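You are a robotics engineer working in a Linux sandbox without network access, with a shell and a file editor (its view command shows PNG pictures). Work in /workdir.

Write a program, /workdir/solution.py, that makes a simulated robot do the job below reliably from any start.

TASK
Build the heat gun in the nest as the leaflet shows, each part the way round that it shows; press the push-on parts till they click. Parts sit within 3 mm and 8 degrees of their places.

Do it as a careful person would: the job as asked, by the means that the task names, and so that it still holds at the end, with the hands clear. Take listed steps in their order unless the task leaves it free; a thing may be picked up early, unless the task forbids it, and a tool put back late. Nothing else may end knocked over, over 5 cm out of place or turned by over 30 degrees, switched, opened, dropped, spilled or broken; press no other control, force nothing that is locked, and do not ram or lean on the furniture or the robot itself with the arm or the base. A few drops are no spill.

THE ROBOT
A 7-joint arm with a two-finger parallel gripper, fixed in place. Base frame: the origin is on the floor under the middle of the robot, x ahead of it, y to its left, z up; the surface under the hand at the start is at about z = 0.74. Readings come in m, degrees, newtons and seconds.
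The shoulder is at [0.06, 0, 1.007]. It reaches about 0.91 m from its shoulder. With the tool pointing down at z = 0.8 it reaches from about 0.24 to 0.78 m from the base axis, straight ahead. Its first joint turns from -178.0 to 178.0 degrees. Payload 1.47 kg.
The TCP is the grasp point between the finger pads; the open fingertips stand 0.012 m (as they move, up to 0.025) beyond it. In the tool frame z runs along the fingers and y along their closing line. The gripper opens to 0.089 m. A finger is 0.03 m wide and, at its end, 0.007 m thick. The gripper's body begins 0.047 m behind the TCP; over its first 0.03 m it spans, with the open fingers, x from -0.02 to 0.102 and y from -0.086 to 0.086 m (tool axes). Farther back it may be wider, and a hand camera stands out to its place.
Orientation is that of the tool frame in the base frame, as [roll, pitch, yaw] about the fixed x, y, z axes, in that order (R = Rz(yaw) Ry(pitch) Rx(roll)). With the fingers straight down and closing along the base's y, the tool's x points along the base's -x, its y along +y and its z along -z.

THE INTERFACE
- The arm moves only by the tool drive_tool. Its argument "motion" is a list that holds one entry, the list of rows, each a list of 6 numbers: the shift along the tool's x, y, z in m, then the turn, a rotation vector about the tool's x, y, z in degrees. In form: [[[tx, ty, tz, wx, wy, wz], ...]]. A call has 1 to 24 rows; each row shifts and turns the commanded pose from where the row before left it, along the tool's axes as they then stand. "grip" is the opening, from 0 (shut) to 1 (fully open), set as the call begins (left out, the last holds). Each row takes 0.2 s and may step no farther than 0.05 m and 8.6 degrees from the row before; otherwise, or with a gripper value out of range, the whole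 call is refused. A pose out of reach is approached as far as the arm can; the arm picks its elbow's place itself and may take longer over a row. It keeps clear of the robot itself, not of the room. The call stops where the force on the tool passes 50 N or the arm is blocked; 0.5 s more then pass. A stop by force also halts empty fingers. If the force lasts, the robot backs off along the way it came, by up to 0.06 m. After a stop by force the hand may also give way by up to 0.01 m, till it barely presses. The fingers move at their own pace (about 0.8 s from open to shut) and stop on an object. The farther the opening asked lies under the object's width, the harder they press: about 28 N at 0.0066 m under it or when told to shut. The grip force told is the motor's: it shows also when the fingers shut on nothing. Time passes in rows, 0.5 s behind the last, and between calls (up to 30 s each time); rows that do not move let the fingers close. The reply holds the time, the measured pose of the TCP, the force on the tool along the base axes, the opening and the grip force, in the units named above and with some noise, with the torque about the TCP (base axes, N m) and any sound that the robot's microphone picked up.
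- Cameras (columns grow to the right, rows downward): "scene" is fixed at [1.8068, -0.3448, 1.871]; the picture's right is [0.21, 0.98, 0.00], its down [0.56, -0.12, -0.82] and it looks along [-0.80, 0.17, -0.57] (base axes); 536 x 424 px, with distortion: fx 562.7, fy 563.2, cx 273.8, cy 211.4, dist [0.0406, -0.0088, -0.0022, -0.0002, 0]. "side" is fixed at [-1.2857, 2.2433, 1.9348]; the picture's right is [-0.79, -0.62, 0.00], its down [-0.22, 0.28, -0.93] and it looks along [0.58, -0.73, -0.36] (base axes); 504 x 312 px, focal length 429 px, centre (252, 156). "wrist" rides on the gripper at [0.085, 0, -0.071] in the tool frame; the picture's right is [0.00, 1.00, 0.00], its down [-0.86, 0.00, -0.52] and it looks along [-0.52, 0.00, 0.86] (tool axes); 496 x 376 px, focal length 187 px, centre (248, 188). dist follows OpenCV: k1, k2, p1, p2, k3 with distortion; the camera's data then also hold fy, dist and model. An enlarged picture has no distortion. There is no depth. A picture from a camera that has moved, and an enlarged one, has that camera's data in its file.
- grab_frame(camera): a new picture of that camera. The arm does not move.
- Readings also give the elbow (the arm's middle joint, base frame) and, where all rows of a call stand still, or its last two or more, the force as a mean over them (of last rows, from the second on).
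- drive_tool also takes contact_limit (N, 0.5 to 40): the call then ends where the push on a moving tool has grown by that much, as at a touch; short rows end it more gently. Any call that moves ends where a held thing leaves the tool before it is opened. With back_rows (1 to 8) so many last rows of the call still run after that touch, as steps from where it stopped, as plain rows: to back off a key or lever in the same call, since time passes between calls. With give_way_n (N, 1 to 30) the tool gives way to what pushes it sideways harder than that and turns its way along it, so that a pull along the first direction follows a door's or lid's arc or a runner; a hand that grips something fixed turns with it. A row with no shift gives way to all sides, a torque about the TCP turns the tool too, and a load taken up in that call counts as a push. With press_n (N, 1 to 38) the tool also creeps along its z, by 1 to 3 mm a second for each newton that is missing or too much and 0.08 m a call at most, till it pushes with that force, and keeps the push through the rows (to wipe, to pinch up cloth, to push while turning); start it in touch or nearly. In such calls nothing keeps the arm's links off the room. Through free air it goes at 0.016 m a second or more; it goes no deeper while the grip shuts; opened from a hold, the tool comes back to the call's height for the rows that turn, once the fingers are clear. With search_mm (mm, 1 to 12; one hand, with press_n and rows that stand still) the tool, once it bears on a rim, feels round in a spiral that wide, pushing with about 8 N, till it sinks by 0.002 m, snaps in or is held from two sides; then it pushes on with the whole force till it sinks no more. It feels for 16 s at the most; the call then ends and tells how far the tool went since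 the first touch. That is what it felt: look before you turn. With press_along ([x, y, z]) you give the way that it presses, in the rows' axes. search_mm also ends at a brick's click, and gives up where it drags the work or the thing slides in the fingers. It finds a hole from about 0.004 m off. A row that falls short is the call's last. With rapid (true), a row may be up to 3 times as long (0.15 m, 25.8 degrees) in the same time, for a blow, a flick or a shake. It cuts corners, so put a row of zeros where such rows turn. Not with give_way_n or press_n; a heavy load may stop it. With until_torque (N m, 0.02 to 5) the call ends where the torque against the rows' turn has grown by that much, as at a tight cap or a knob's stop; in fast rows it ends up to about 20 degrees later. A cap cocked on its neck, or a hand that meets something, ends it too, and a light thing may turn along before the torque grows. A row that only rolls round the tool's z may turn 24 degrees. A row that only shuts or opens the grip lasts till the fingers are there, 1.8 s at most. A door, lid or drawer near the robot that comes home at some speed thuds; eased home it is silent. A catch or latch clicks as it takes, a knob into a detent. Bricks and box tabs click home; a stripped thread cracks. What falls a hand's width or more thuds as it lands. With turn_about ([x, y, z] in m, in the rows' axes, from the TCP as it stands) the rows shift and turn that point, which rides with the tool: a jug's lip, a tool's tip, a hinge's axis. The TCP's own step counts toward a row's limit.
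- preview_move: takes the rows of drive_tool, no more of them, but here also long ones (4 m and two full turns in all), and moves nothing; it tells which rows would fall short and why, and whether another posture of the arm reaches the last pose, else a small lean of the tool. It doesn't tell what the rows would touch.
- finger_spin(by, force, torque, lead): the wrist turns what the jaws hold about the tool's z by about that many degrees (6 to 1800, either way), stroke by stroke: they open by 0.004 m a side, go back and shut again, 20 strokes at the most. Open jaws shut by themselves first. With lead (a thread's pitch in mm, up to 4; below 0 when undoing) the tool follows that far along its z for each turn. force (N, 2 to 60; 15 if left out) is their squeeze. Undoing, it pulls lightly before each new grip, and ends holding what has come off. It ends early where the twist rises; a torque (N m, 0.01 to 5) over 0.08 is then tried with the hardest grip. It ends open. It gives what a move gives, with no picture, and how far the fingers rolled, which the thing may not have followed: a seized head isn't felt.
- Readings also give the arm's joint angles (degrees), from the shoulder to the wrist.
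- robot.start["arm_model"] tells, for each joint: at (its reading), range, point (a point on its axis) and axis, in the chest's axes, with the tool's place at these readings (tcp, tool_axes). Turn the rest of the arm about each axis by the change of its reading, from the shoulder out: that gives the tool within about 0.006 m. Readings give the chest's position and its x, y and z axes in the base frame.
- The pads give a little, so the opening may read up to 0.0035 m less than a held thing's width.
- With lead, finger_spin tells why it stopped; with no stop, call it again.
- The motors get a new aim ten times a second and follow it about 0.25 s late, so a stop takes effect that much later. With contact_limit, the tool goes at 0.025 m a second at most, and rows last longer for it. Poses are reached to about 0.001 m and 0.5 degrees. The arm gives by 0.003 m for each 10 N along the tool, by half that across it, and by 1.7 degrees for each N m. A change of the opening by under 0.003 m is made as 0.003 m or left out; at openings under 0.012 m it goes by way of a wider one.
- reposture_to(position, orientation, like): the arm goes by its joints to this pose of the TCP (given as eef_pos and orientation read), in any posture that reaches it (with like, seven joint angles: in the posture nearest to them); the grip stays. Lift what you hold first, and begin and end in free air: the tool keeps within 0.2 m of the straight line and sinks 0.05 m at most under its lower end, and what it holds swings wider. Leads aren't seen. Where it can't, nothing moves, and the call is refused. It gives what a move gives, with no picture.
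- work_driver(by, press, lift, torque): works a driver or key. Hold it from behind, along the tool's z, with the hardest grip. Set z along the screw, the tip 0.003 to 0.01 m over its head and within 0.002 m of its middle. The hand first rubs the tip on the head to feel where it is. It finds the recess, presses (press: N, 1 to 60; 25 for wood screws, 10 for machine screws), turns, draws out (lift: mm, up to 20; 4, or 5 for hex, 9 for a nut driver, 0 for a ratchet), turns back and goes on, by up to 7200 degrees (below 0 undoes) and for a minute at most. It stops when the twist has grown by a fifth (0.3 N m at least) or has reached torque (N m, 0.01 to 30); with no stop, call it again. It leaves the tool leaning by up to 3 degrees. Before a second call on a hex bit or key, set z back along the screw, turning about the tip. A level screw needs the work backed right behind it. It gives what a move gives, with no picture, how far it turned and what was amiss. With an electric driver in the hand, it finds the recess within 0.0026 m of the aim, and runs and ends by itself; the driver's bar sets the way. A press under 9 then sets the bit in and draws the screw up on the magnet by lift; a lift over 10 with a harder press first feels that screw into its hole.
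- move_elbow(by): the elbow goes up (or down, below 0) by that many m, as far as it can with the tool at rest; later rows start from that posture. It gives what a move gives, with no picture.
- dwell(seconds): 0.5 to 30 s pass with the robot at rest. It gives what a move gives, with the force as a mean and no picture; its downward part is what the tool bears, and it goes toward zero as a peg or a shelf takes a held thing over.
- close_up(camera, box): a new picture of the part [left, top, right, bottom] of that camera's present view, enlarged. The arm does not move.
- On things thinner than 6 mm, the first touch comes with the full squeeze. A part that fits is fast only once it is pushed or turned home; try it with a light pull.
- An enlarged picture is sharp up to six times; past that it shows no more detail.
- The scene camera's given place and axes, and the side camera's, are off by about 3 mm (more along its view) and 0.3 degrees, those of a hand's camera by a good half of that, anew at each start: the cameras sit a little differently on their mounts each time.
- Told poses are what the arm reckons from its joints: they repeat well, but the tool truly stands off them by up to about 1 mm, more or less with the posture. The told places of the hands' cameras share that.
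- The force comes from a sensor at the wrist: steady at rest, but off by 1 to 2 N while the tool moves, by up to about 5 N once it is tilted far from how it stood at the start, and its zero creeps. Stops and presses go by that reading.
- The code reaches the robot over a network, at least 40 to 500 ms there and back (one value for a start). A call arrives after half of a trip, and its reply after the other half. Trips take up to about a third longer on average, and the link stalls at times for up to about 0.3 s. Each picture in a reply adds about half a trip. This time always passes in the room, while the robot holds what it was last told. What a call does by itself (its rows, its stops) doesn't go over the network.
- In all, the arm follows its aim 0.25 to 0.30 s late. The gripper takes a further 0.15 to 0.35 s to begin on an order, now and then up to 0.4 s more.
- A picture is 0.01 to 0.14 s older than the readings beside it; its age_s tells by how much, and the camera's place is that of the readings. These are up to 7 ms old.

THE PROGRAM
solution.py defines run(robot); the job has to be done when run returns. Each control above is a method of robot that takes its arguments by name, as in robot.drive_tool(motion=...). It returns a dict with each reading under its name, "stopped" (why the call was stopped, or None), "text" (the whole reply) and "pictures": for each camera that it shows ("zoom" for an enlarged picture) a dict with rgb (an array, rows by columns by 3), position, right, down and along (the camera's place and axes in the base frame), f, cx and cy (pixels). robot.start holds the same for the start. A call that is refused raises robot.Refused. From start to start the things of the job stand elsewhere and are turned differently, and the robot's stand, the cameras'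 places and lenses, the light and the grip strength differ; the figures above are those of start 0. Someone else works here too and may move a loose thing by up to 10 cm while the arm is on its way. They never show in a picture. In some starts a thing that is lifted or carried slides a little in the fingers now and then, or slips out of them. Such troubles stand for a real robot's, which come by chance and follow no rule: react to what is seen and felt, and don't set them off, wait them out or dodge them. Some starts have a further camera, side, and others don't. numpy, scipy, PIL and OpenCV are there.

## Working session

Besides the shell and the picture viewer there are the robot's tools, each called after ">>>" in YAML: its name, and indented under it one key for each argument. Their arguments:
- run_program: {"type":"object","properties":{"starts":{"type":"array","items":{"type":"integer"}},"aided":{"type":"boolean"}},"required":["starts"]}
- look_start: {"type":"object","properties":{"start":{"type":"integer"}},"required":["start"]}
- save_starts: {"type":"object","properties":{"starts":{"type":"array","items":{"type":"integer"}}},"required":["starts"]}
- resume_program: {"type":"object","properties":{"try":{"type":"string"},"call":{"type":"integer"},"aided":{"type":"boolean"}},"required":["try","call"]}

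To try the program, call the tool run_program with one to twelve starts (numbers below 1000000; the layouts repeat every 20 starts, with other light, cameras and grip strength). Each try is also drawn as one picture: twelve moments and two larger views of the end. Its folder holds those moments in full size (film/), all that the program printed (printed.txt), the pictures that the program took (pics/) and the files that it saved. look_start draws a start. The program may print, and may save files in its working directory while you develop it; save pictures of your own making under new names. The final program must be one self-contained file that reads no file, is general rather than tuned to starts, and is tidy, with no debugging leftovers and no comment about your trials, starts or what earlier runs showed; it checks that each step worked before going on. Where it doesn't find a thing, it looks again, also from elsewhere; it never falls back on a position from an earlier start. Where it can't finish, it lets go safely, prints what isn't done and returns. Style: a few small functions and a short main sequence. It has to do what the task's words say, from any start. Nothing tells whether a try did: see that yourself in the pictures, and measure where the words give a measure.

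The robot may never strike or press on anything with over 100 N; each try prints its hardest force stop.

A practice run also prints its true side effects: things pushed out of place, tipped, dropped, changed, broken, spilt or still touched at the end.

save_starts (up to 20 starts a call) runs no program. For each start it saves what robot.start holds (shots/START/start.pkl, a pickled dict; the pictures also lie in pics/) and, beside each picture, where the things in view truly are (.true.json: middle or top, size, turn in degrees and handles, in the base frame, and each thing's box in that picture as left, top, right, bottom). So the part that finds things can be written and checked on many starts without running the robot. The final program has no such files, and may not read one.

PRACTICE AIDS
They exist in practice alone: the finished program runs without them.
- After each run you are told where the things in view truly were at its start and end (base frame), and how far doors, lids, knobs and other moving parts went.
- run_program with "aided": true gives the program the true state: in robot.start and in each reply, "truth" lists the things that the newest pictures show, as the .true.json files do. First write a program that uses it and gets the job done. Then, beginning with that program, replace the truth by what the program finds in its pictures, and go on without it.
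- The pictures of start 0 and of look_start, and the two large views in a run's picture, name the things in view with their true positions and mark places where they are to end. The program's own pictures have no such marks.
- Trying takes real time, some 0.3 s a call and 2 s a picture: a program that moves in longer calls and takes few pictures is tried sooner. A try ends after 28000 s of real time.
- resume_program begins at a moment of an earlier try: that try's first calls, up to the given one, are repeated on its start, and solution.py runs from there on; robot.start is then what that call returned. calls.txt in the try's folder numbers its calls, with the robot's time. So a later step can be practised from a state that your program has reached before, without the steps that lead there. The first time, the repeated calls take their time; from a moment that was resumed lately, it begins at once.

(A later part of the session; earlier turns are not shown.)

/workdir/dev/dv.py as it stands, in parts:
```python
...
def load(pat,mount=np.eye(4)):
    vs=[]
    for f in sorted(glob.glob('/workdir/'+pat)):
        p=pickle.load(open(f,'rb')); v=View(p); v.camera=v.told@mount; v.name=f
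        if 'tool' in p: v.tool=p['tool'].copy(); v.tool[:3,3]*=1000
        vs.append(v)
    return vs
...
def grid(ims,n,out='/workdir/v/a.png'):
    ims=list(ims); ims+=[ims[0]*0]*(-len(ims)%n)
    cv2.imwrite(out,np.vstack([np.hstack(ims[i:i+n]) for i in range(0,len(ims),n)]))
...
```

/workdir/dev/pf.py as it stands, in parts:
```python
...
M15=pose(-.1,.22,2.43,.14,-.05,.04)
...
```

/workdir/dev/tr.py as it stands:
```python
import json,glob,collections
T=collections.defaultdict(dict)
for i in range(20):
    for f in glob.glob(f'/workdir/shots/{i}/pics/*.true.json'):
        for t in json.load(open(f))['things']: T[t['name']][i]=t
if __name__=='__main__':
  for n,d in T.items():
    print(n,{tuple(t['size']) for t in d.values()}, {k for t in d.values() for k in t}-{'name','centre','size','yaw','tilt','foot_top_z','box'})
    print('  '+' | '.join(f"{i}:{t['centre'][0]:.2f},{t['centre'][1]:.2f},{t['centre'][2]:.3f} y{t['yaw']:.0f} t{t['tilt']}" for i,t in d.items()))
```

View /workdir/v/leaf2.png

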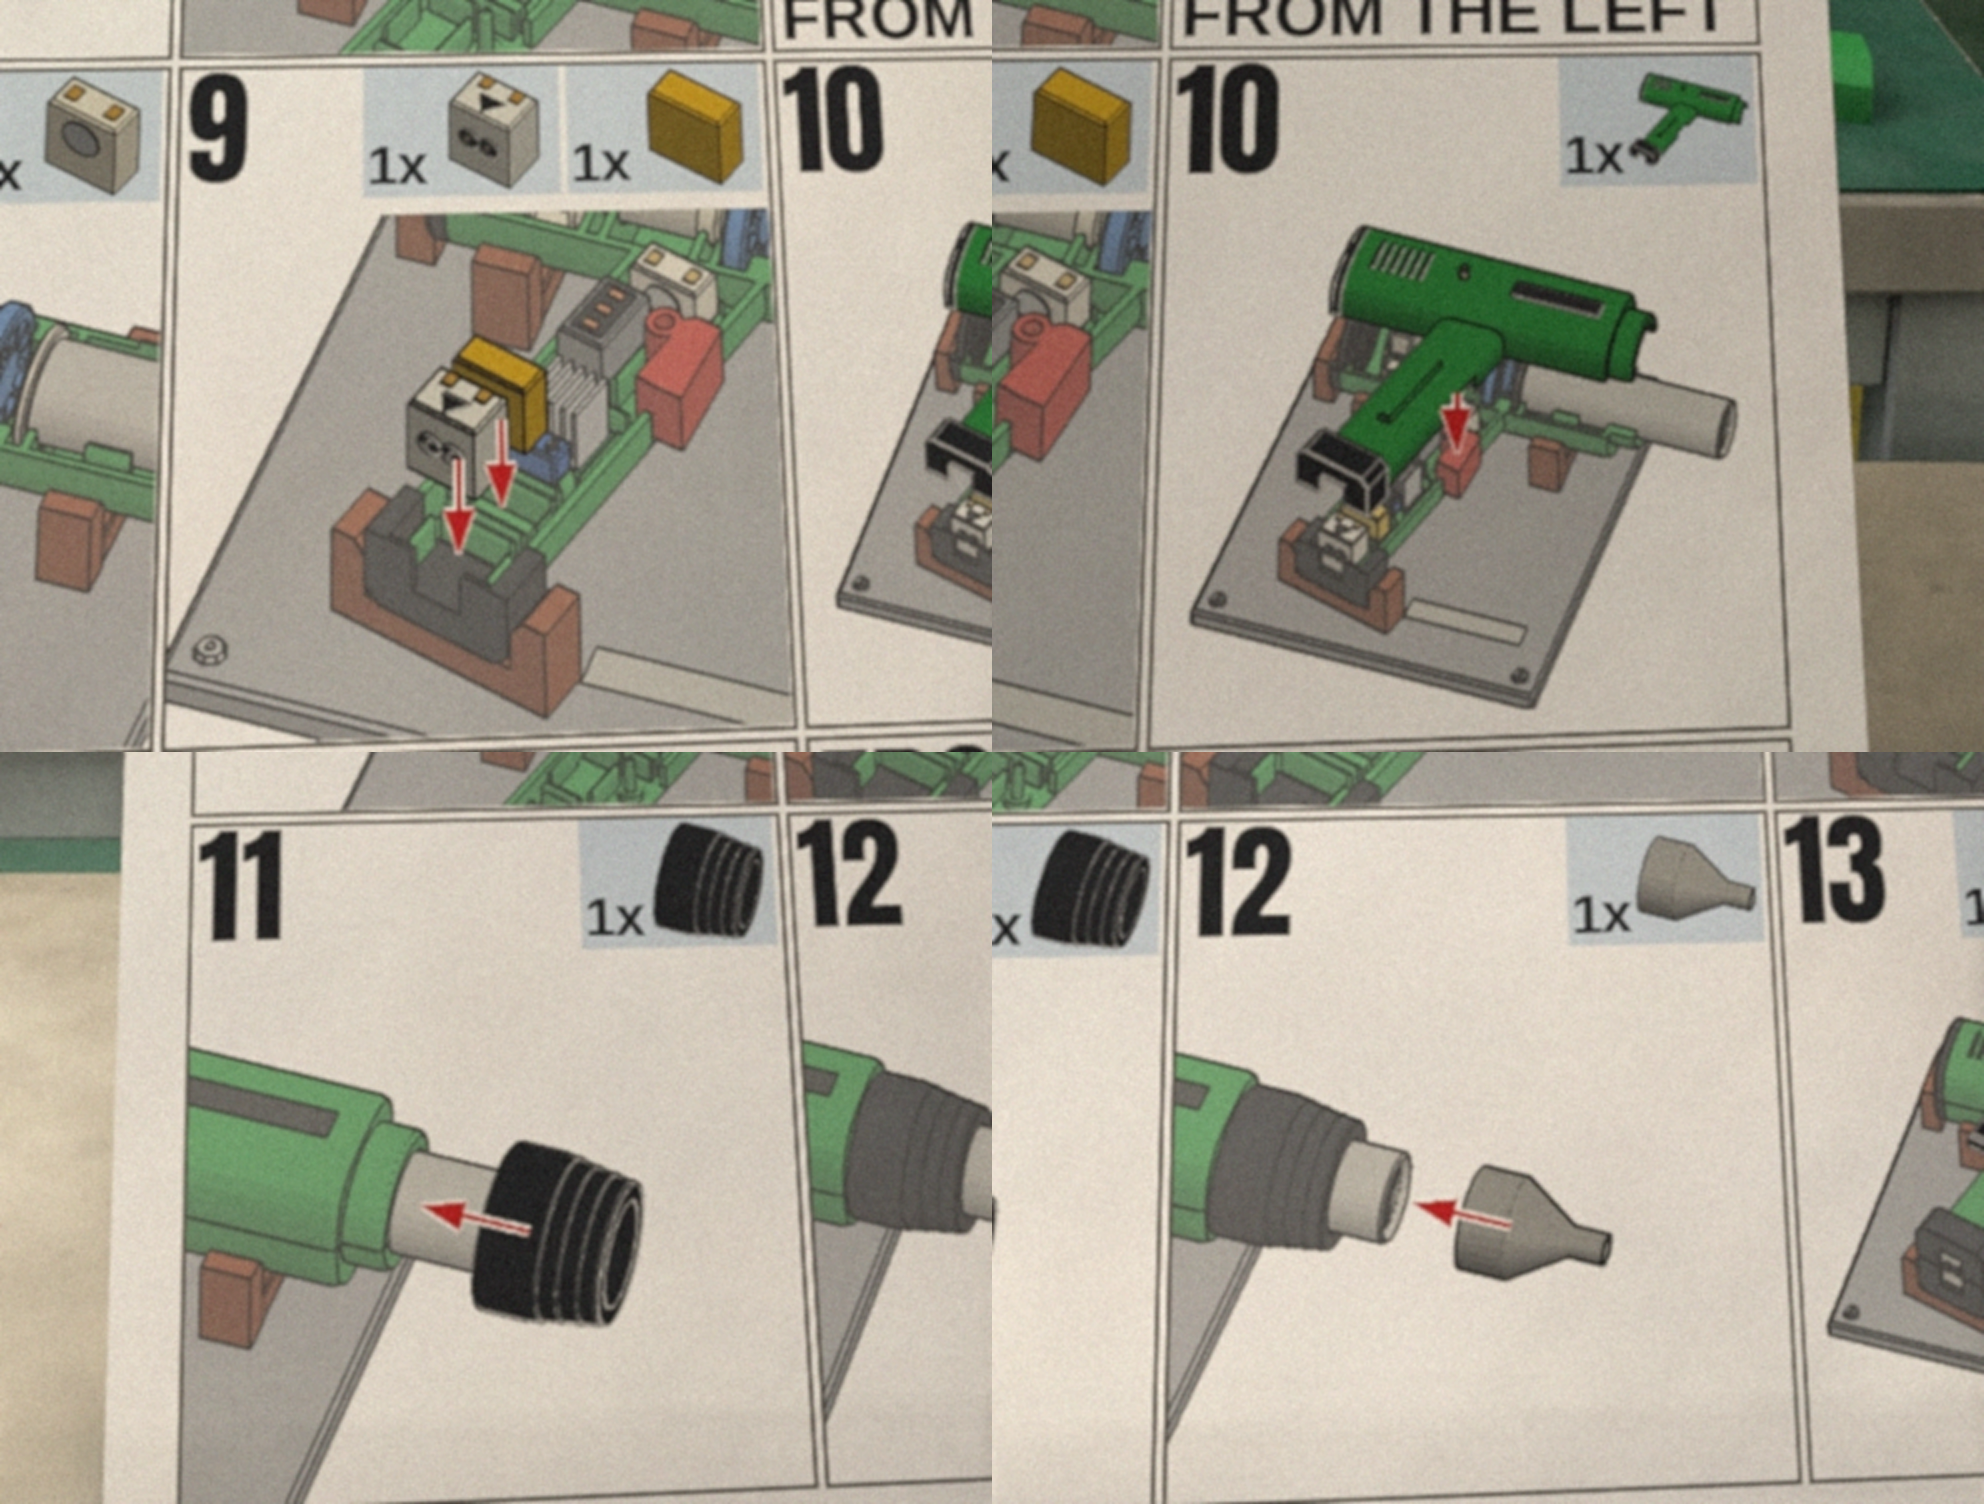

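View /workdir/v/leaf3.png

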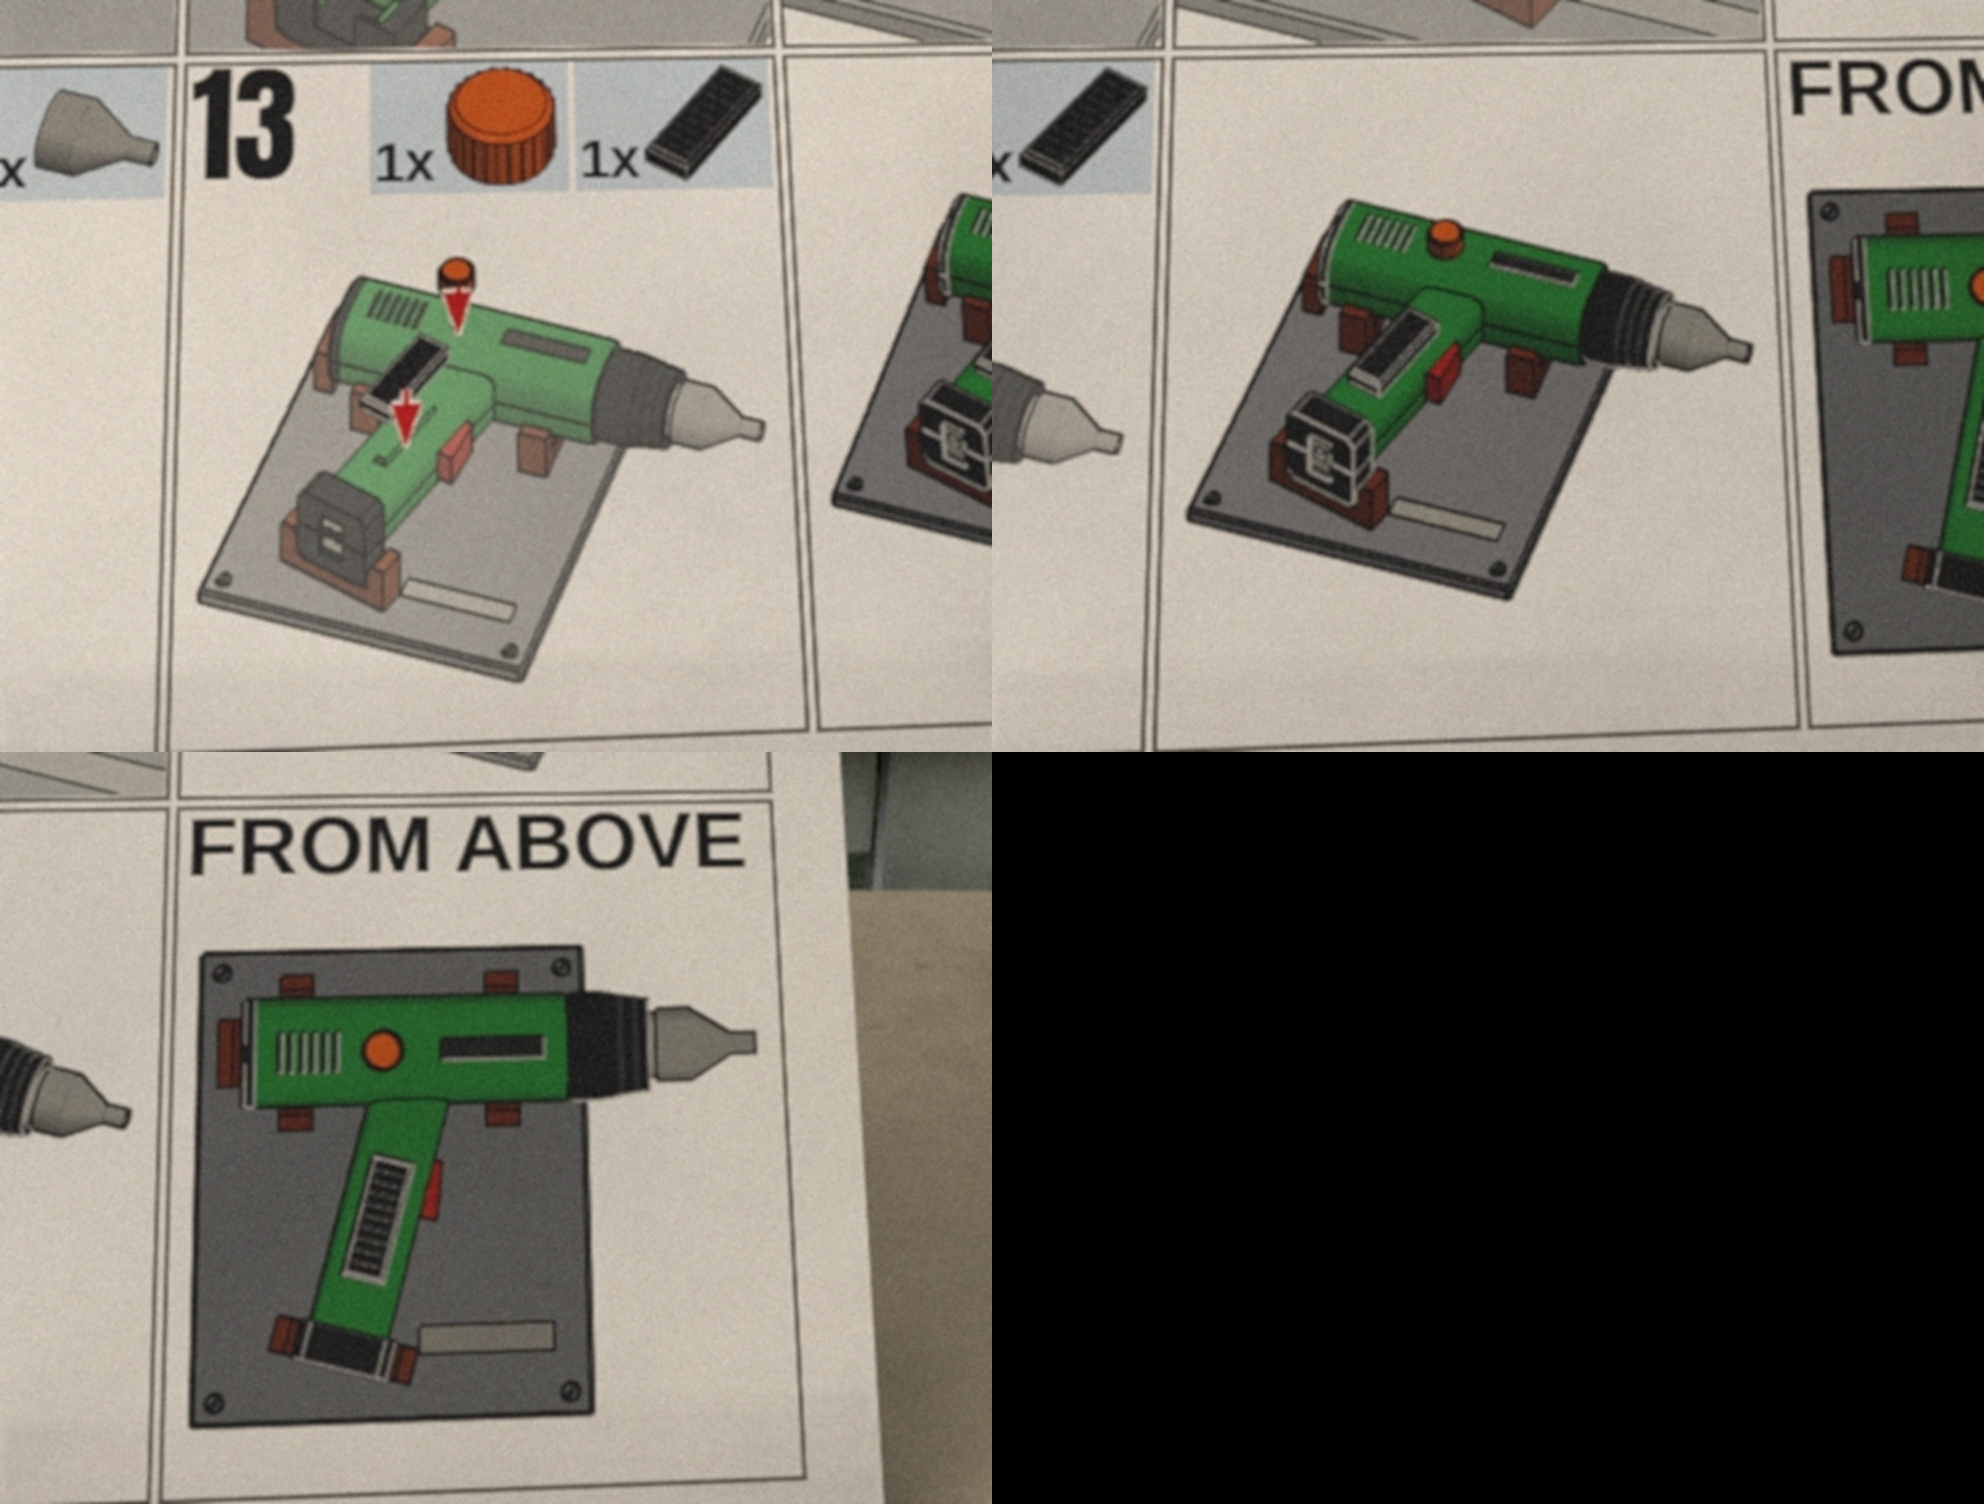

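```bash
cd /workdir && cat dev/t3.py dev/t4.py dev/t5.py dev/sheet.py; python dev/tr.py | cut -c1-900
```

```text
from pf import *
ims=[]
def go(pat,f,P,T,show=(0,2),**k):
    vs=load(pat,M15); print(pat,end=' '); s,T=pfit(S(f),P,T,vs,**k); ims.extend(crop(vs[i],s,T,376) for i in show); return s,T
go('ph15/fan_wheel_?.pkl',lambda p:[lathe((p.r,0),(p.r,p.a)),lathe((p.r,p.b),(p.r,p.h)),lathe((p.ri,1),(p.ri,p.h+.05)),lathe((5,1),(5,p.h+.1)),lathe((p.rh,1),(p.rh,p.h+.15))],dict(r=22,a=1.5,b=14.5,h=16,ri=15.5,rh=2),pose(611,81.2,740),free=(1,1,0,0,0,0),show=(0,))
go('ph15/fan_motor_?.pkl',lambda p:[lathe((p.r,0),(p.r,p.c)),lathe((p.r,p.c),(p.r,p.h-p.b),(p.r-p.b,p.h)),lathe((p.rb,p.h),(p.rb,p.hb-.6),(p.rb-.6,p.hb)),lathe((p.rs,38),(p.rs,p.hs-1),(p.rs-.7,p.hs),sides=16)],dict(r=14,c=5,h=38,b=1,rb=4.5,hb=40.5,rs=1.6,hs=55),pose(343,-266.8,740),free=(1,1,0,0,0,0),show=(0,))
go('ph15/trigger_?.pkl',lambda p:[prism([(p.a,p.b),(p.c,p.d),(p.e,p.d),(p.f,p.g),(12.5,p.k),(p.a,p.g)],0,p.h),lathe((p.r,0),(p.r,p.h)),lathe((p.ri,1),(p.ri,p.h+.05))],dict(a=4.6,b=4.5,c=8.2,d=7.2,e=16,f=21.2,g=-22.6,k=-23.1,h=23,r=5.7,ri=2.85),pose(421,517.2,740,rz=-115)@pose(-8.3,8),show=(0,))
go('ph15/speed_board_?.pkl',lambda p:[box(-13,13,-16,16,0,p.t,.5),box(-p.a,p.a,p.b,p.c,2,p.hb,1)]+[box(i*p.s-p.w,i*p.s+p.w,p.d,p.e,2,p.h) for i in range(-2,3)],dict(t=3,a=9,b=-15,c=-6,hb=17,s=4.1,w=.8,d=-3.5,e=13.5,h=29),pose(475,605.2,740,rz=124),show=(0,))
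go('ph15/grip_pad_?.pkl',lambda p:[box(-p.a,p.a,-p.b,p.b,0,p.h,p.c)],dict(a=11.5,b=32,h=10.5,c=1.5),pose(435,-367.8,740,rz=-111-15),show=(0,),reaches=(3,2,1.5,1,.7,.5,.3,.2,.15))
go('ph15/spot_nozzle_?.pkl',lambda p:[lathe((p.r,0),(p.r,p.a),(p.r2,p.b)),lathe((p.r2,p.b),(p.r3,p.h)),lathe((p.ri,-.05),(p.ri,1))],dict(r=19.5,a=19,r2=5.5,b=40,r3=5.5,h=54,ri=18),pose(651,-136.8,755,rz=109+180)@pose(ry=110)@pose(z=-27),free=(1,1,1,1,1,1),show=(1,2),reaches=(4,3,3,2,2,1.5,1,.7,.5,.3,.2,.15))
go('ph15/heat_shield_?.pkl',lambda p:[lathe((p.r,0),(p.r,p.a),(p.r2,p.h)),lathe((p.ri,-.05),(p.ri,1)),lathe((p.rj,p.h-1),(p.rj,p.h+.05))],dict(r=28,a=16,r2=24,h=44,ri=24.8,rj=18),pose(542,-268.8,778,rz=-79)@pose(ry=90)@pose(z=-22),free=(1,1,1,1,1,1),show=(0,1))
go('ph15/heater_cartridge_?.pkl',lambda p:[lathe((p.r-.8,0),(p.r,.8),(p.r,p.a-.8),(p.r-.8,p.a)),lathe((p.r2,p.a),(p.r2,p.h))],dict(r=21.5,a=4,r2=17.5,h=128),pose(616,-305.8,772,rz=-79)@pose(ry=90)@pose(z=-64),free=(1,1,1,1,1,1),show=(0,),reaches=(4,3,2,1.5,1,.7,.5,.3,.2,.15))
go('ph15/vane_ring_?.pkl',lambda p:[lathe((p.r-1,-p.h),(p.r,1-p.h),(p.r,p.h-1),(p.r-1,p.h)),lathe((p.ri,-p.h-.05),(p.ri,p.h+.05)),lathe((p.rj,-p.h-.1),(p.rj,p.h+.1))],dict(r=25,h=4,ri=20,rj=10),pose(563,-377.8,774,rz=-79)@pose(ry=90),free=(1,1,1,1,1,1),show=(1,))
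go('ph15/air_grille_?.pkl',lambda p:[lathe((p.r-1,-p.h),(p.r,1-p.h),(p.r,p.h-1),(p.r-1,p.h)),lathe((p.ri,-p.h-.05),(p.ri,p.h+.05))],dict(r=25,h=3,ri=20),pose(555,-334.8,774,rz=-79)@pose(ry=90),free=(1,1,1,1,1,1),show=(1,))
grid(ims,4)
from pf import *
ims=[]
def go(pat,f,P,T,show=(0,2),step=1.5,**k):
    vs=load(pat,M15); print(pat,end=' '); s,T=pfit(S(f,step=step),P,T,vs,**k); ims.extend(crop(vs[i],s,T,376) for i in show); return s,T
best=[]
vs=load('ph15/spot_nozzle_?.pkl',M15)
nz=lambda p:[lathe((p.r,0),(p.r,p.a),(p.r2,p.b)),lathe((p.r2,p.b),(p.r3,p.h)),lathe((p.ri,-.05),(p.ri,1))]
P=dict(r=19.5,a=19,r2=5.5,b=40,r3=5.5,h=54,ri=18)
s=S(nz)(P)
for a in range(0,360,10):
    T,sc,_=fit(s,pose(651,-136.8,755,rz=a)@pose(ry=110)@pose(z=-27),vs,free=(1,1,1,1,1,1),reaches=(3,2,1,.5,.3)); best.append((sc,a,T))
sc,a,T=max(best,key=lambda b:b[0]); print(sc,a)
s,T=go('ph15/spot_nozzle_?.pkl',nz,P,T,free=(1,1,1,1,1,1),show=(2,)); print(T[:3,2],np.degrees(np.arccos(T[2,2])))
def cradle(p,x,half,U=np.eye(4)):
    post=np.array([(x+sx*9,y,z) for sx in (-1,1) for y,z in [(half,p.pz),(half,p.cz),(half+p.cw,p.tz),(half+p.pw,p.tz),(half+p.pw,p.pz)]])
    return [apply(U,b) for b in (post,post*[1,-1,1],box(x-9,x+9,-half,half,p.pz,p.sz))]
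def nest(p):
    stop=np.array([(x,y,z) for y in (-p.sy,p.sy) for x,z in [(p.s0,p.pz),(p.s0,p.st),(p.s1-p.sw,p.st),(p.s1,p.sc),(p.s1,p.pz)]])
    return cradle(p,25,p.h)+cradle(p,p.x2,p.h)+cradle(p,p.fy,p.h2,pose(p.hx,0,rz=-105))+[stop,box(p.x0,p.x1,p.y0,p.y1,-53,p.pz,1.5),box(p.l0,p.l1,p.m0,p.m1,p.pz,p.pz+.1)]
P=dict(pz=-43,cz=-14,cw=3.5,tz=-7,pw=12,sz=-29,h=29.5,x2=134.5,fy=158,h2=25.5,hx=96,sy=18,s0=-13,s1=-.5,st=-7,sc=-14,sw=3.5,x0=-22,x1=185,y0=-202,y1=55,l0=92,l1=165,m0=-160,m1=-145)
vs=load('ph15b/n?0_?.pkl',M15)+load('ph15/nest_?.pkl',M15)
s,T=pfit(S(nest,step=2.5),P,pose(528,170,793,rz=-90)@pose(-24.7,-12),vs,reaches=(4,4,3,3,2,2,1.5,1,1,.7,.5,.3,.2,.15))
ims+=[crop(vs[i],s,T,376) for i in (3,8,12,15,16,18,19)]
grid(ims,4)
from pf import *
ims=[]
def go(pat,f,P,T,show=(0,2),step=1.5,**k):
    vs=sum([load(p,M15) for p in pat.split()],[]); print(pat,end=' '); s,T=pfit(S(f,step=step),P,T,vs,**k); ims.extend(crop(vs[i],s,T,376) for i in show); return s,T
def low(p):
    H=pose(p.hx,0,rz=-15); o=[]
    def both(*a): b=box(*a); return [b,b*[1,-1,1]]
    o+=both(0,174,26,29,-8,0)+both(171,189,p.n0,p.n1,-1,-.05)
    for i,r in enumerate([21,21,6,14.3,14.3,9,18.5,17.8]):
        o+=both(p[f'a{i}'] if i else 0,p[f'b{i}'],r+1,27,-4,-.05)
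    h=[box(-21,-18,-149,-33,-8,-.05),box(18,21,-149,p.t0,-8,-.05),box(18,21,p.t1,-24,-8,-.05),box(-25,-18,p.f0,p.f1,-8,0),box(18,25,p.f0,p.f1,-8,0),lathe((p.pr,-14),(p.pr,p.ph-3),(1,p.ph),at=(p.px,p.py),sides=16)]
    def wall(x0,x1,y0,y1): return box(x0,x1,y0,y1,p.fl,p.wz,.7)
    for n,w,l in [('c',24,12),('s',16,26),('b',26,32),('k',26,12),('i',24,17)]:
        x,y=p[n+'x'],p[n+'y']; a=w/2+p.cl; b=l/2+p.cl
        h+=[wall(x-w/2,x+w/2,y+b,y+b+2)]+([wall(x-w/2,x+w/2,y-b-2,y-b)] if n!='i' else [])+[wall(x+a,x+a+2,y-l*.35,y+l*.35),wall(x-a-2,x-a,y-l*.35,y+l*.35)]
    return o+[apply(H,b) for b in h]
P=dict(hx=96,n0=17.8,n1=24.3,b0=3,a1=10,b1=13,a2=48.5,b2=51.5,a3=55.3,b3=58.3,a4=84,b4=87,a5=90.5,b5=93.5,a6=102.5,b6=111.5,a7=116.7,b7=120,t0=-86.3,t1=-53.5,f0=-168.4,f1=-148.5,pr=2.3,ph=8,px=9.6,py=-61.5,fl=-17,wz=-4,cl=.5,cx=0,cy=-43,sx=-8,sy=-68.7,bx=0,by=-105.6,kx=0,ky=-135.6,ix=0,iy=-157.4)
s,T=go('ph15b/l?0_?.pkl ph15b/h?0_?.pkl',low,P,pose(370,-130.8,769,rz=-93)@pose(0,70,rz=0.2)@pose(-95,0.05),show=(17,22,26),reaches=(1,.7,.5,.4,.3,.2,.15,.15))
def half(w,h,r,n=5):
    a=np.linspace(0,np.pi/2,n+1); q=np.c_[w-r+r*np.cos(a),h-r+r*np.sin(a)]; q=np.r_[[[w,0]],q]; return np.r_[q,q*[-1,1]]
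def up(p):
    H=pose(96,0,rz=-15)
    def bar(sec,x0,x1): return np.array([(x,y,z) for y,z in sec for x in (x0,x1)])
    Hx=H@pose(rz=-90)
    a=np.linspace(0,np.pi,17)
    return [bar(half(29,29,p.r),2,p.x1),bar(np.c_[np.cos(a),np.sin(a)]*p.nr,170,p.x2),apply(Hx,bar(half(21,p.hh,p.hr),20,150)),apply(H,box(-25,25,-168.4,-148.5,0,p.fh,p.fb)),
      apply(H,box(p.rx-p.rw,p.rx+p.rw,p.r0,p.r1,15,p.rh)),lathe((p.pr,28),(p.pr,p.ph-1),(p.pr-1,p.ph),at=(p.px,p.py),sides=16),box(p.l0,p.l1,-6,6,28,29.1)]+[box(p.v+6*i,p.v+6*i+p.vw,-11,11,28,29.1) for i in range(6)]
P=dict(r=16,x1=174,nr=24.3,x2=188,hh=21,hr=10,fh=29,fb=5,rx=0,rw=3.3,r0=-117,r1=-65,rh=24,pr=3,ph=37,px=75,py=0,l0=106.5,l1=162.5,v=19.3,vw=2.5)
s,T=go('ph15b/u?0_?.pkl ph15/upper_housing_half_?.pkl',up,P,pose(595,420.2,740,rz=86)@pose(-95,70.5),show=(3,8,15),step=2,reaches=(2,1.5,1,.7,.5,.4,.3,.2,.15,.15))
rack=lambda p:[box(p.a,p.b,p.c,p.d,0,p.h,1)]
s,T=go('ph15/heater_cartridge_?.pkl ph15/vane_ring_?.pkl ph15/heat_shield_?.pkl ph15/lower_housing_half_4.pkl',rack,dict(a=-75,b=75,c=-63,d=63,h=5),pose(579,-314,740,rz=-79),show=(1,2),free=(0,)*6,reaches=(6,6,4,4,3,2,1,.5,.3))
for n,X in [('ring',(562.86,-377.27,774)),('grille',(554.59,-334.03,774)),('shield',(537.92,-246.71,778)),('heater',(604.37,-242.76,772))]: print(n,apply(inv(T),X))
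grid(ims,4)
fs=load('ph15b/fing*_0.pkl',M15)
grid([cv2.resize(v.rgb[...,::-1],None,fx=1,fy=1)**.6*9 for v in fs[:4]],4,'/workdir/v/b.png')
import sys,glob,pickle,cv2,numpy as np
def sheet(names,out='v/a.png',d='ph15',crop=None,sc=1):
    rows=[]
    for n in names:
        ims=[pickle.load(open(f,'rb'))['rgb'][::-1,::-1,::-1] for f in sorted(glob.glob(f'{d}/{n}_?.pkl'))]
        ims=[i[:,60:436] for i in ims]
        ims+=[ims[0]*0]*(5-len(ims)); rows.append(np.hstack(ims))
    cv2.imwrite(out,np.vstack(rows))
if __name__=='__main__': sheet(sys.argv[2:],sys.argv[1])
lower housing half {(0.189, 0.199, 0.036)} set()
  0:0.52,-0.11,0.758 y105 t0 | 1:0.34,-0.05,0.758 y2 t0 | 2:0.45,0.15,0.758 y-52 t0 | 3:0.38,-0.17,0.758 y-96 t0 | 4:0.39,-0.12,0.758 y-82 t0 | 5:0.46,0.23,0.758 y-45 t0 | 6:0.43,-0.26,0.758 y-90 t0 | 7:0.41,-0.28,0.758 y-86 t0 | 8:0.37,-0.05,0.758 y-89 t0 | 9:0.39,-0.23,0.758 y-91 t0 | 10:0.47,-0.18,0.758 y-88 t0 | 11:0.42,-0.01,0.758 y-90 t0 | 12:0.43,-0.13,0.758 y-89 t0 | 13:0.44,-0.16,0.758 y-86 t0 | 14:0.58,-0.24,0.758 y1 t0 | 15:0.37,-0.13,0.758 y-93 t0 | 16:0.37,-0.12,0.758 y-96 t0 | 17:0.42,-0.12,0.758 y-92 t0 | 18:0.40,-0.16,0.758 y-88 t0 | 19:0.47,-0.10,0.758 y-91 t0
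air grille {(0.05, 0.05, 0.006)} set()
  0:0.54,-0.39,0.774 y5 t90 | 1:0.50,-0.23,0.774 y-3 t90 | 2:0.74,0.13,0.774 y42 t90 | 3:0.59,-0.38,0.774 y8 t90 | 4:0.59,-0.31,0.774 y-16 t90 | 5:0.70,0.17,0.774 y45 t90 | 6:0.60,-0.42,0.774 y-7 t90 | 7:0.62,-0.49,0.774 y-8 t90 | 8:0.55,-0.23,0.774 y10 t90 | 9:0.56,-0.40,0.774 y-2 t90 | 10:0.64,-0.38,0.774 y3 t90 | 11:0.67,-0.21,0.774 y19 t90 | 12:0.62,-0.32,0.774 y8 t90 | 13:0.66,-0.35,0.774 y-4 t90 | 15:0.56,-0.33,0.774 y12 t90 | 16:0.63,-0.26,0.774 y-25 t90 | 17:0.63,-0.32,0.774 y10 t90 | 18:0.61,-0.32,0.774 y14 t90 | 19:0.65,-0.29,0.774 y1 t90
vane ring {(0.05, 0.05, 0.008)} set()
  0:0.54,-0.43,0.774 y2 t90 | 1:0.50,-0.28,0.774 y-6 t90 | 2:0.77,0.09,0.774 y39 t90 | 3:0.60,-0.42,0.774 y5 t90 | 4:0.57,-0.36,0.774 y-19 t90 | 5:0.73,0.14,0.774 y42 t90 | 6:0.59,-0.46,0.774 y-11 t90 | 7:0.62,-0.53,0.774 y-11 t90 | 8:0.55,-0.28,0.774 y7 t90 | 9:0.56,-0.45,0.774 y-5 t90 | 10:0.64,-0.42,0.774 y0 t90 | 11:0.68,-0.25,0.774 y16 t90 | 12:0.63,-0.36,0.774 y5 t90 | 13:0.65,-0.39,0.774 y-7 t90 | 15:0.56,-0.38,0.774 y9 t90 | 16:0.61,-0.30,0.774 y-28 t90 | 17:0.64,-0.36,0.774 y6 t90 | 18:0.62,-0.36,0.774 y11 t90 | 19:0.65,-0.34,0.774 y-2 t90
heater cartridge {(0.043, 0.043, 0.128)} set()
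  0:0.60,-0.36,0.772 y-2 t90 | 1:0.57,-0.22,0.772 y-10 t90 | 2:0.78,0.18,0.772 y35 t90 | 3:0.66,-0.36,0.772 y1 t90 | 4:0.65,-0.32,0.772 y-23 t90 | 5:0.73,0.23,0.772 y38 t90 | 6:0.67,-0.41,0.772 y-14 t90 | 7:0.69,-0.48,0.772 y-15 t90 | 8:0.61,-0.20,0.772 y3 t90 | 9:0.63,-0.39,0.772 y-9 t90 | 10:0.71,-0.36,0.772 y-3 t90 | 11:0.72,-0.17,0.772 y12 t90 | 12:0.69,-0.30,0.772 y2 t90 | 13:0.72,-0.34,0.772 y-11 t90 | 14:0.67,-0.45,0.772 y14 t90 | 15:0.62,-0.30,0.772 y5 t90 | 16:0.70,-0.28,0.772 y-32 t90 | 17:0.69,-0.29,0.772 y3 t90 | 18:0.67,-0.29,0.772 y7 t90 | 19:0.71,-0.27,0.772 y-5 t90
fan motor {(0.028, 0.028, 0.055)} set()
  0:0.32,-0.28,0.767 y133 t0 | 1:0.52,-0.39,0.767 y-123 t0 | 2:0.65,-0.08,0.767 y134 t0 | 3:0.54,-0.12,0.767 y-39 t0 | 4:0.56,-0.16,0.767 y13 t0 | 5:0.58,0.45,0.767 y173 t0 | 6:0.39,-0.40,0.767 y14 t0 | 7:0.60,-0.21,0.767 y-28 t0 | 8:0.28,0.08,0.767 y-104 t0 | 9:0.53,-0.21,0.767 y-126 t0 | 10:0.67,-0.12,0.767 y-3 t0 | 11:0.48,-0.26,0.767 y-18 t0 | 12:0.57,-0.15,0.767 y-168 t0 | 13:0.41,-0.45,0.767 y169 t0 | 14:0.42,-0.30,0.767 y49 t0 | 15:0.34,-0.27,0.767 y-7 t0 | 16:0.28,-0.27,0.767 y9 t0 | 17:0.67,0.07,0.767 y52 t0 | 18:0.62,-0.04,0.767 y-5 t0 | 19:0.85,-0.17,0.767 y-49 t0
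ceramic cutout {(0.024, 0.012, 0.028)} set()
  0:0.48,0.23,0.754 y78 t0 | 1:0.29,0.25,0.754 y-164 t0 | 2:0.20,0.25,0.754 y-149 t0 | 3:0.38,0.45,0.754 y-146 t0 | 4:0.61,0.22,0.754 y-21 t0 | 5:0.21,0.57,0.754 y36 t0 | 6:0.33,0.24,0.754 y76 t0 | 7:0.34,0.02,0.754 y-11 t0 | 8:0.42,0.31,0.754 y80 t0 | 9:0.39,0.16,0.754 y6 t0 | 10:0.60,0.24,0.754 y66 t0 | 11:0.32,0.43,0.754 y72 t0 | 12:0.41,0.47,0.754 y-40 t0 | 13:0.37,0.24,0.754 y-55 t0 | 14:0.42,0.13,0.754 y-63 t0 | 15:0.60,0.23,0.754 y179 t0 | 16:0.38,0.30,0.754 y59 t0 | 17:0.33,0.31,0.754 y172 t0 | 18:0.39,0.29,0.754 y101 t0 | 19:0.45,0.30,0.754 y-7 t0
trigger switch {(0.016, 0.026, 0.028)} set()
  0:0.37,0.49,0.754 y-2 t0 | 1:0.40,0.45,0.754 y118 t0 | 2:0.15,0.29,0.754 y171 t0 | 3:0.44,0.53,0.754 y-33 t0 | 4:0.42,0.27,0.754 y-111 t0 | 5:0.11,0.46,0.754 y113 t0 | 6:0.49,0.13,0.754 y32 t0 | 7:0.70,0.18,0.754 y-53 t0 | 8:0.28,0.22,0.754 y89 t0 | 9:0.62,0.00,0.754 y144 t0 | 10:0.43,0.29,0.754 y-99 t0 | 11:0.41,0.40,0.754 y154 t0 | 12:0.36,0.29,0.754 y-97 t0 | 13:0.48,0.23,0.754 y-125 t0 | 14:0.44,0.34,0.754 y-7 t0 | 15:0.33,0.31,0.754 y-125 t0 | 16:0.31,0.36,0.754 y132 t0 | 17:0.40,0.40,0.754 y-75 t0 | 18:0.38,0.21,0.754 y102 t0 | 19:0.42,0.46,0.754 y-24 t0
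speed board {(0.026, 0.032, 0.029)} set()
  0:0.30,0.22,0.754 y143 t0 | 1:0.37,0.32,0.754 y-145 t0 | 2:0.06,0.49,0.754 y-160 t0 | 3:0.38,0.39,0.754 y-167 t0 | 4:0.37,0.39,0.754 y36 t0 | 5:0.19,0.49,0.754 y-73 t0 | 6:0.46,0.19,0.754 y149 t0 | 7:0.51,0.10,0.754 y-177 t0 | 8:0.60,0.31,0.754 y78 t0 | 9:0.29,0.34,0.754 y4 t0 | 10:0.38,-0.03,0.754 y-137 t0 | 11:0.67,0.25,0.754 y53 t0 | 12:0.45,0.56,0.754 y115 t0 | 13:0.51,0.29,0.754 y-75 t0 | 14:0.68,0.01,0.754 y178 t0 | 15:0.47,0.61,0.754 y124 t0 | 16:0.57,0.29,0.754 y112 t0 | 17:0.33,0.04,0.754 y-155 t0 | 18:0.61,0.17,0.754 y164 t0 | 19:0.70,0.24,0.754 y-116 t0
block capacitor {(0.026, 0.012, 0.028)} set()
  0:0.28,0.43,0.754 y-7 t0 | 1:0.32,0.55,0.754 y-23 t0 | 2:0.14,0.41,0.754 y83 t0 | 3:0.28,0.09,0.754 y23 t0 | 4:0.30,0.38,0.754 y77 t0 | 5:0.28,0.55,0.754 y-47 t0 | 6:0.53,0.11,0.754 y104 t0 | 7:0.42,0.12,0.754 y-12 t0 | 8:0.28,0.17,0.754 y129 t0 | 9:0.54,0.13,0.754 y-170 t0 | 10:0.74,0.05,0.754 y176 t0 | 11:0.42,0.66,0.754 y-156 t0 | 12:0.33,0.11,0.754 y-58 t0 | 13:0.52,0.36,0.754 y115 t0 | 14:0.34,-0.16,0.754 y129 t0 | 15:0.27,0.41,0.754 y-151 t0 | 16:0.47,0.56,0.754 y105 t0 | 17:0.39,0.45,0.754 y-127 t0 | 18:0.50,0.26,0.754 y-179 t0 | 19:0.49,0.44,0.754 y41 t0
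mains inlet {(0.024, 0.017, 0.03)} set()
  0:0.44,0.20,0.755 y95 t0 | 1:0.55,0.04,0.755 y-36 t0 | 2:0.34,0.56,0.755 y140 t0 | 3:0.62,0.16,0.755 y0 t0 | 4:0.67,0.07,0.755 y12 t0 | 5:0.26,0.28,0.755 y103 t0 | 6:0.66,0.04,0.755 y-26 t0 | 7:0.60,0.17,0.755 y1 t0 | 8:0.30,0.51,0.755 y135 t0 | 9:0.44,0.15,0.755 y52 t0 | 10:0.52,0.25,0.755 y106 t0 | 11:0.45,0.60,0.755 y53 t0 | 12:0.72,0.22,0.755 y154 t0 | 13:0.44,0.48,0.755 y-36 t0 | 14:0.54,0.13,0.755 y-129 t0 | 15:0.38,0.39,0.755 y164 t0 | 16:0.62,0.10,0.755 y144 t0 | 17:0.47,0.27,0.755 y112 t0 | 18:0.32,0.38,0.755 y-174 t0 | 19:0.62,0.27,0.755 y-164 t0
trigger {(0.026, 0.03, 0.023)} set()
  0:0.28,0.05,0.751 y57 t0 | 1:0.66,0.33,0.751 y5 t0 | 2:-0.03,0.53,0.751 y13 t0 | 3:0.30,0.34,0.751 y-59 t0 | 4:0.27,0.08,0.751 y-138 t0 | 5:0.15,0.38,0.751 y156 t0 | 6:0.48,0.47,0.751 y-4 t0 | 7:0.68,0.08,0.751 y169 t0 | 8:0.31,0.30,0.751 y-97 t0 | 9:0.26,0.09,0.751 y98 t0 | 10:0.68,0.26,0.751 y-61 t0 | 11:0.46,0.47,0.751 y117 t0 | 12:0.40,0.39,0.751 y-44 t0 | 13:0.32,0.14,0.751 y-66 t0 | 14:0.63,0.14,0.751 y-24 t0 | 15:0.42,0.52,0.751 y-115 t0 | 16:0.26,0.12,0.751 y-40 t0 | 17:0.68,0.17,0.751 y-27 t0 | 18:0.31,-0.02,0.751 y-78 t0 | 19:0.51,0.33,0.751 y-131 t0
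fan wheel {(0.042, 0.042, 0.016)} set()
  0:0.32,-0.19,0.748 y-149 t0 | 1:0.70,-0.22,0.748 y-158 t0 | 2:0.75,-0.03,0.748 y98 t0 | 3:0.47,-0.40,0.748 y-13 t0 | 4:0.56,-0.09,0.748 y94 t0 | 5:0.84,0.12,0.748 y-6 t0 | 6:0.65,-0.57,0.748 y159 t0 | 7:0.58,-0.29,0.748 y-73 t0 | 8:0.34,-0.39,0.748 y133 t0 | 9:0.62,-0.14,0.748 y67 t0 | 10:0.80,-0.27,0.748 y178 t0 | 11:0.42,-0.19,0.748 y176 t0 | 12:0.67,-0.46,0.748 y92 t0 | 13:0.52,-0.33,0.748 y0 t0 | 14:0.46,-0.51,0.748 y-169 t0 | 15:0.61,0.08,0.748 y76 t0 | 16:0.54,-0.07,0.748 y-145 t0 | 17:0.39,-0.40,0.748 y121 t0 | 18:0.30,-0.33,0.748 y24 t0 | 19:0.67,-0.05,0.748 y-136 t0
upper housing half {(0.189, 0.199, 0.037)} set()
  0:0.54,0.39,0.759 y109 t0 | 1:0.61,0.53,0.759 y-1 t0 | 2:0.21,0.72,0.759 y69 t0 | 3:0.55,0.33,0.759 y-91 t0 | 4:0.53,0.42,0.759 y171 t0 | 5:0.13,0.68,0.759 y-54 t0 | 6:0.66,0.31,0.759 y-43 t0 | 7:0.51,0.39,0.759 y-115 t0 | 8:0.48,0.45,0.759 y-81 t0 | 9:0.55,0.35,0.759 y73 t0 | 10:0.66,0.44,0.759 y165 t0 | 11:0.62,0.51,0.759 y77 t0 | 12:0.62,0.48,0.759 y171 t0 | 13:0.69,0.43,0.759 y83 t0 | 14:0.59,0.33,0.759 y-172 t0 | 15:0.59,0.42,0.759 y86 t0 | 16:0.48,0.42,0.759 y-90 t0 | 17:0.57,0.46,0.759 y140 t0 | 18:0.56,0.41,0.759 y160 t0 | 19:0.71,0.48,0.759 y96 t0
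heat shield {(0.056, 0.056, 0.044)} set()
  0:0.54,-0.32,0.778 y-86 t90 | 1:0.51,-0.17,0.778 y-94 t90 | 2:0.69,0.18,0.778 y-49 t90 | 3:0.59,-0.31,0.778 y-83 t90 | 4:0.61,-0.25,0.778 y-107 t90 | 5:0.65,0.22,0.778 y-46 t90 | 6:0.61,-0.35,0.778 y-98 t90 | 7:0.64,-0.42,0.778 y-99 t90 | 8:0.54,-0.17,0.778 y-81 t90 | 9:0.57,-0.34,0.778 y-93 t90 | 10:0.64,-0.31,0.778 y-88 t90 | 11:0.64,-0.15,0.778 y-72 t90 | 12:0.61,-0.26,0.778 y-83 t90 | 13:0.66,-0.28,0.778 y-95 t90 | 14:0.59,-0.42,0.778 y-70 t90 | 15:0.54,-0.27,0.778 y-79 t90 | 16:0.66,-0.20,0.778 y-116 t90 | 17:0.62,-0.25,0.778 y-81 t90 | 18:0.60,-0.26,0.778 y-77 t90 | 19:0.65,-0.22,0.778 y-90 t90
spot nozzle {(0.04, 0.039, 0.054)} set()
  0:0.45,-0.52,0.755 y-49 t110 | 1:0.54,-0.07,0.755 y-149 t110 | 2:0.59,0.05,0.755 y-43 t110 | 3:0.34,-0.47,0.755 y-47 t110 | 4:0.48,-0.44,0.755 y1 t110 | 5:0.77,0.40,0.755 y145 t110 | 6:0.47,-0.60,0.755 y-140 t110 | 7:0.68,-0.28,0.755 y95 t110 | 8:0.55,-0.03,0.755 y75 t110 | 9:0.39,-0.44,0.755 y-162 t110 | 10:0.49,-0.44,0.755 y156 t110 | 11:0.43,-0.35,0.755 y-82 t110 | 12:0.67,-0.13,0.755 y120 t110 | 13:0.66,-0.15,0.755 y120 t110 | 14:0.46,-0.41,0.755 y-75 t110 | 15:0.65,-0.14,0.755 y109 t110 | 16:0.48,-0.28,0.755 y-67 t110 | 17:0.43,-0.33,0.755 y21 t110 | 18:0.44,-0.36,0.755 y174 t110 | 19:0.55,-0.34,0.755 y133 t110
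grip pad {(0.039, 0.068, 0.011)} set()
  0:0.40,-0.37,0.745 y-49 t0 | 1:0.37,-0.38,0.745 y-153 t0 | 2:0.61,-0.01,0.745 y133 t0 | 3:0.32,-0.35,0.745 y50 t0 | 4:0.37,-0.29,0.745 y-57 t0 | 5:0.56,-0.01,0.745 y82 t0 | 6:0.48,-0.44,0.745 y-91 t0 | 7:0.33,-0.47,0.745 y47 t0 | 8:0.30,-0.21,0.745 y15 t0 | 9:0.57,-0.56,0.745 y-56 t0 | 10:0.38,-0.35,0.745 y-129 t0 | 11:0.66,-0.02,0.745 y-8 t0 | 12:0.46,-0.41,0.745 y73 t0 | 13:0.42,-0.31,0.745 y3 t0 | 14:0.40,-0.41,0.745 y5 t0 | 15:0.43,-0.37,0.745 y-111 t0 | 16:0.32,-0.35,0.745 y-108 t0 | 17:0.51,-0.43,0.745 y-164 t0 | 18:0.34,-0.45,0.745 y44 t0 | 19:0.42,-0.30,0.745 y-111 t0
heat knob {(0.022, 0.022, 0.014)} set()
  14:0.33,-0.46,0.747 y68 t0
```

```bash
cd /workdir/dev && cat > t6.py <<'E'
from pf import *
fs=load('ph15b/fing*_0.pkl',M15)
for v in fs: print(v.name,v.f)
grid([(255*(cv2.resize(v.rgb[...,::-1],None,fx=1.3,fy=1.3)/255.)**.6).astype('uint8') for v in fs],3,'/workdir/v/b.png')
E
python t6.py; cd ..; python dev/sheet.py v/a.png heater_cartridge vane_ring air_grille heat_shield; cat runs/009_start15/calls.txt | tail -5; ls runs/009_start15 runs/009_start15/film
```

```text
/workdir/ph15b/fing0.1_0.pkl 657.6
/workdir/ph15b/fing0.3_0.pkl 657.6
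/workdir/ph15b/fing0.6_0.pkl 358.8
/workdir/ph15b/fing0_0.pkl 657.6
/workdir/ph15b/fing1_0.pkl 358.8
147 322.6 s close_up
148 324.6 s drive_tool
149 324.8 s close_up
150 326.9 s drive_tool
151 327.1 s close_up
runs/009_start15:
calls.txt
film
film.png
pics
printed.txt
solution.py

runs/009_start15/film:
00_0s.png
01_17s.png
02_41s.png
03_59s.png
04_76s.png
05_100s.png
06_119s.png
07_158s.png
08_184s.png
09_225s.png
10_288s.png
11_327s.png
```

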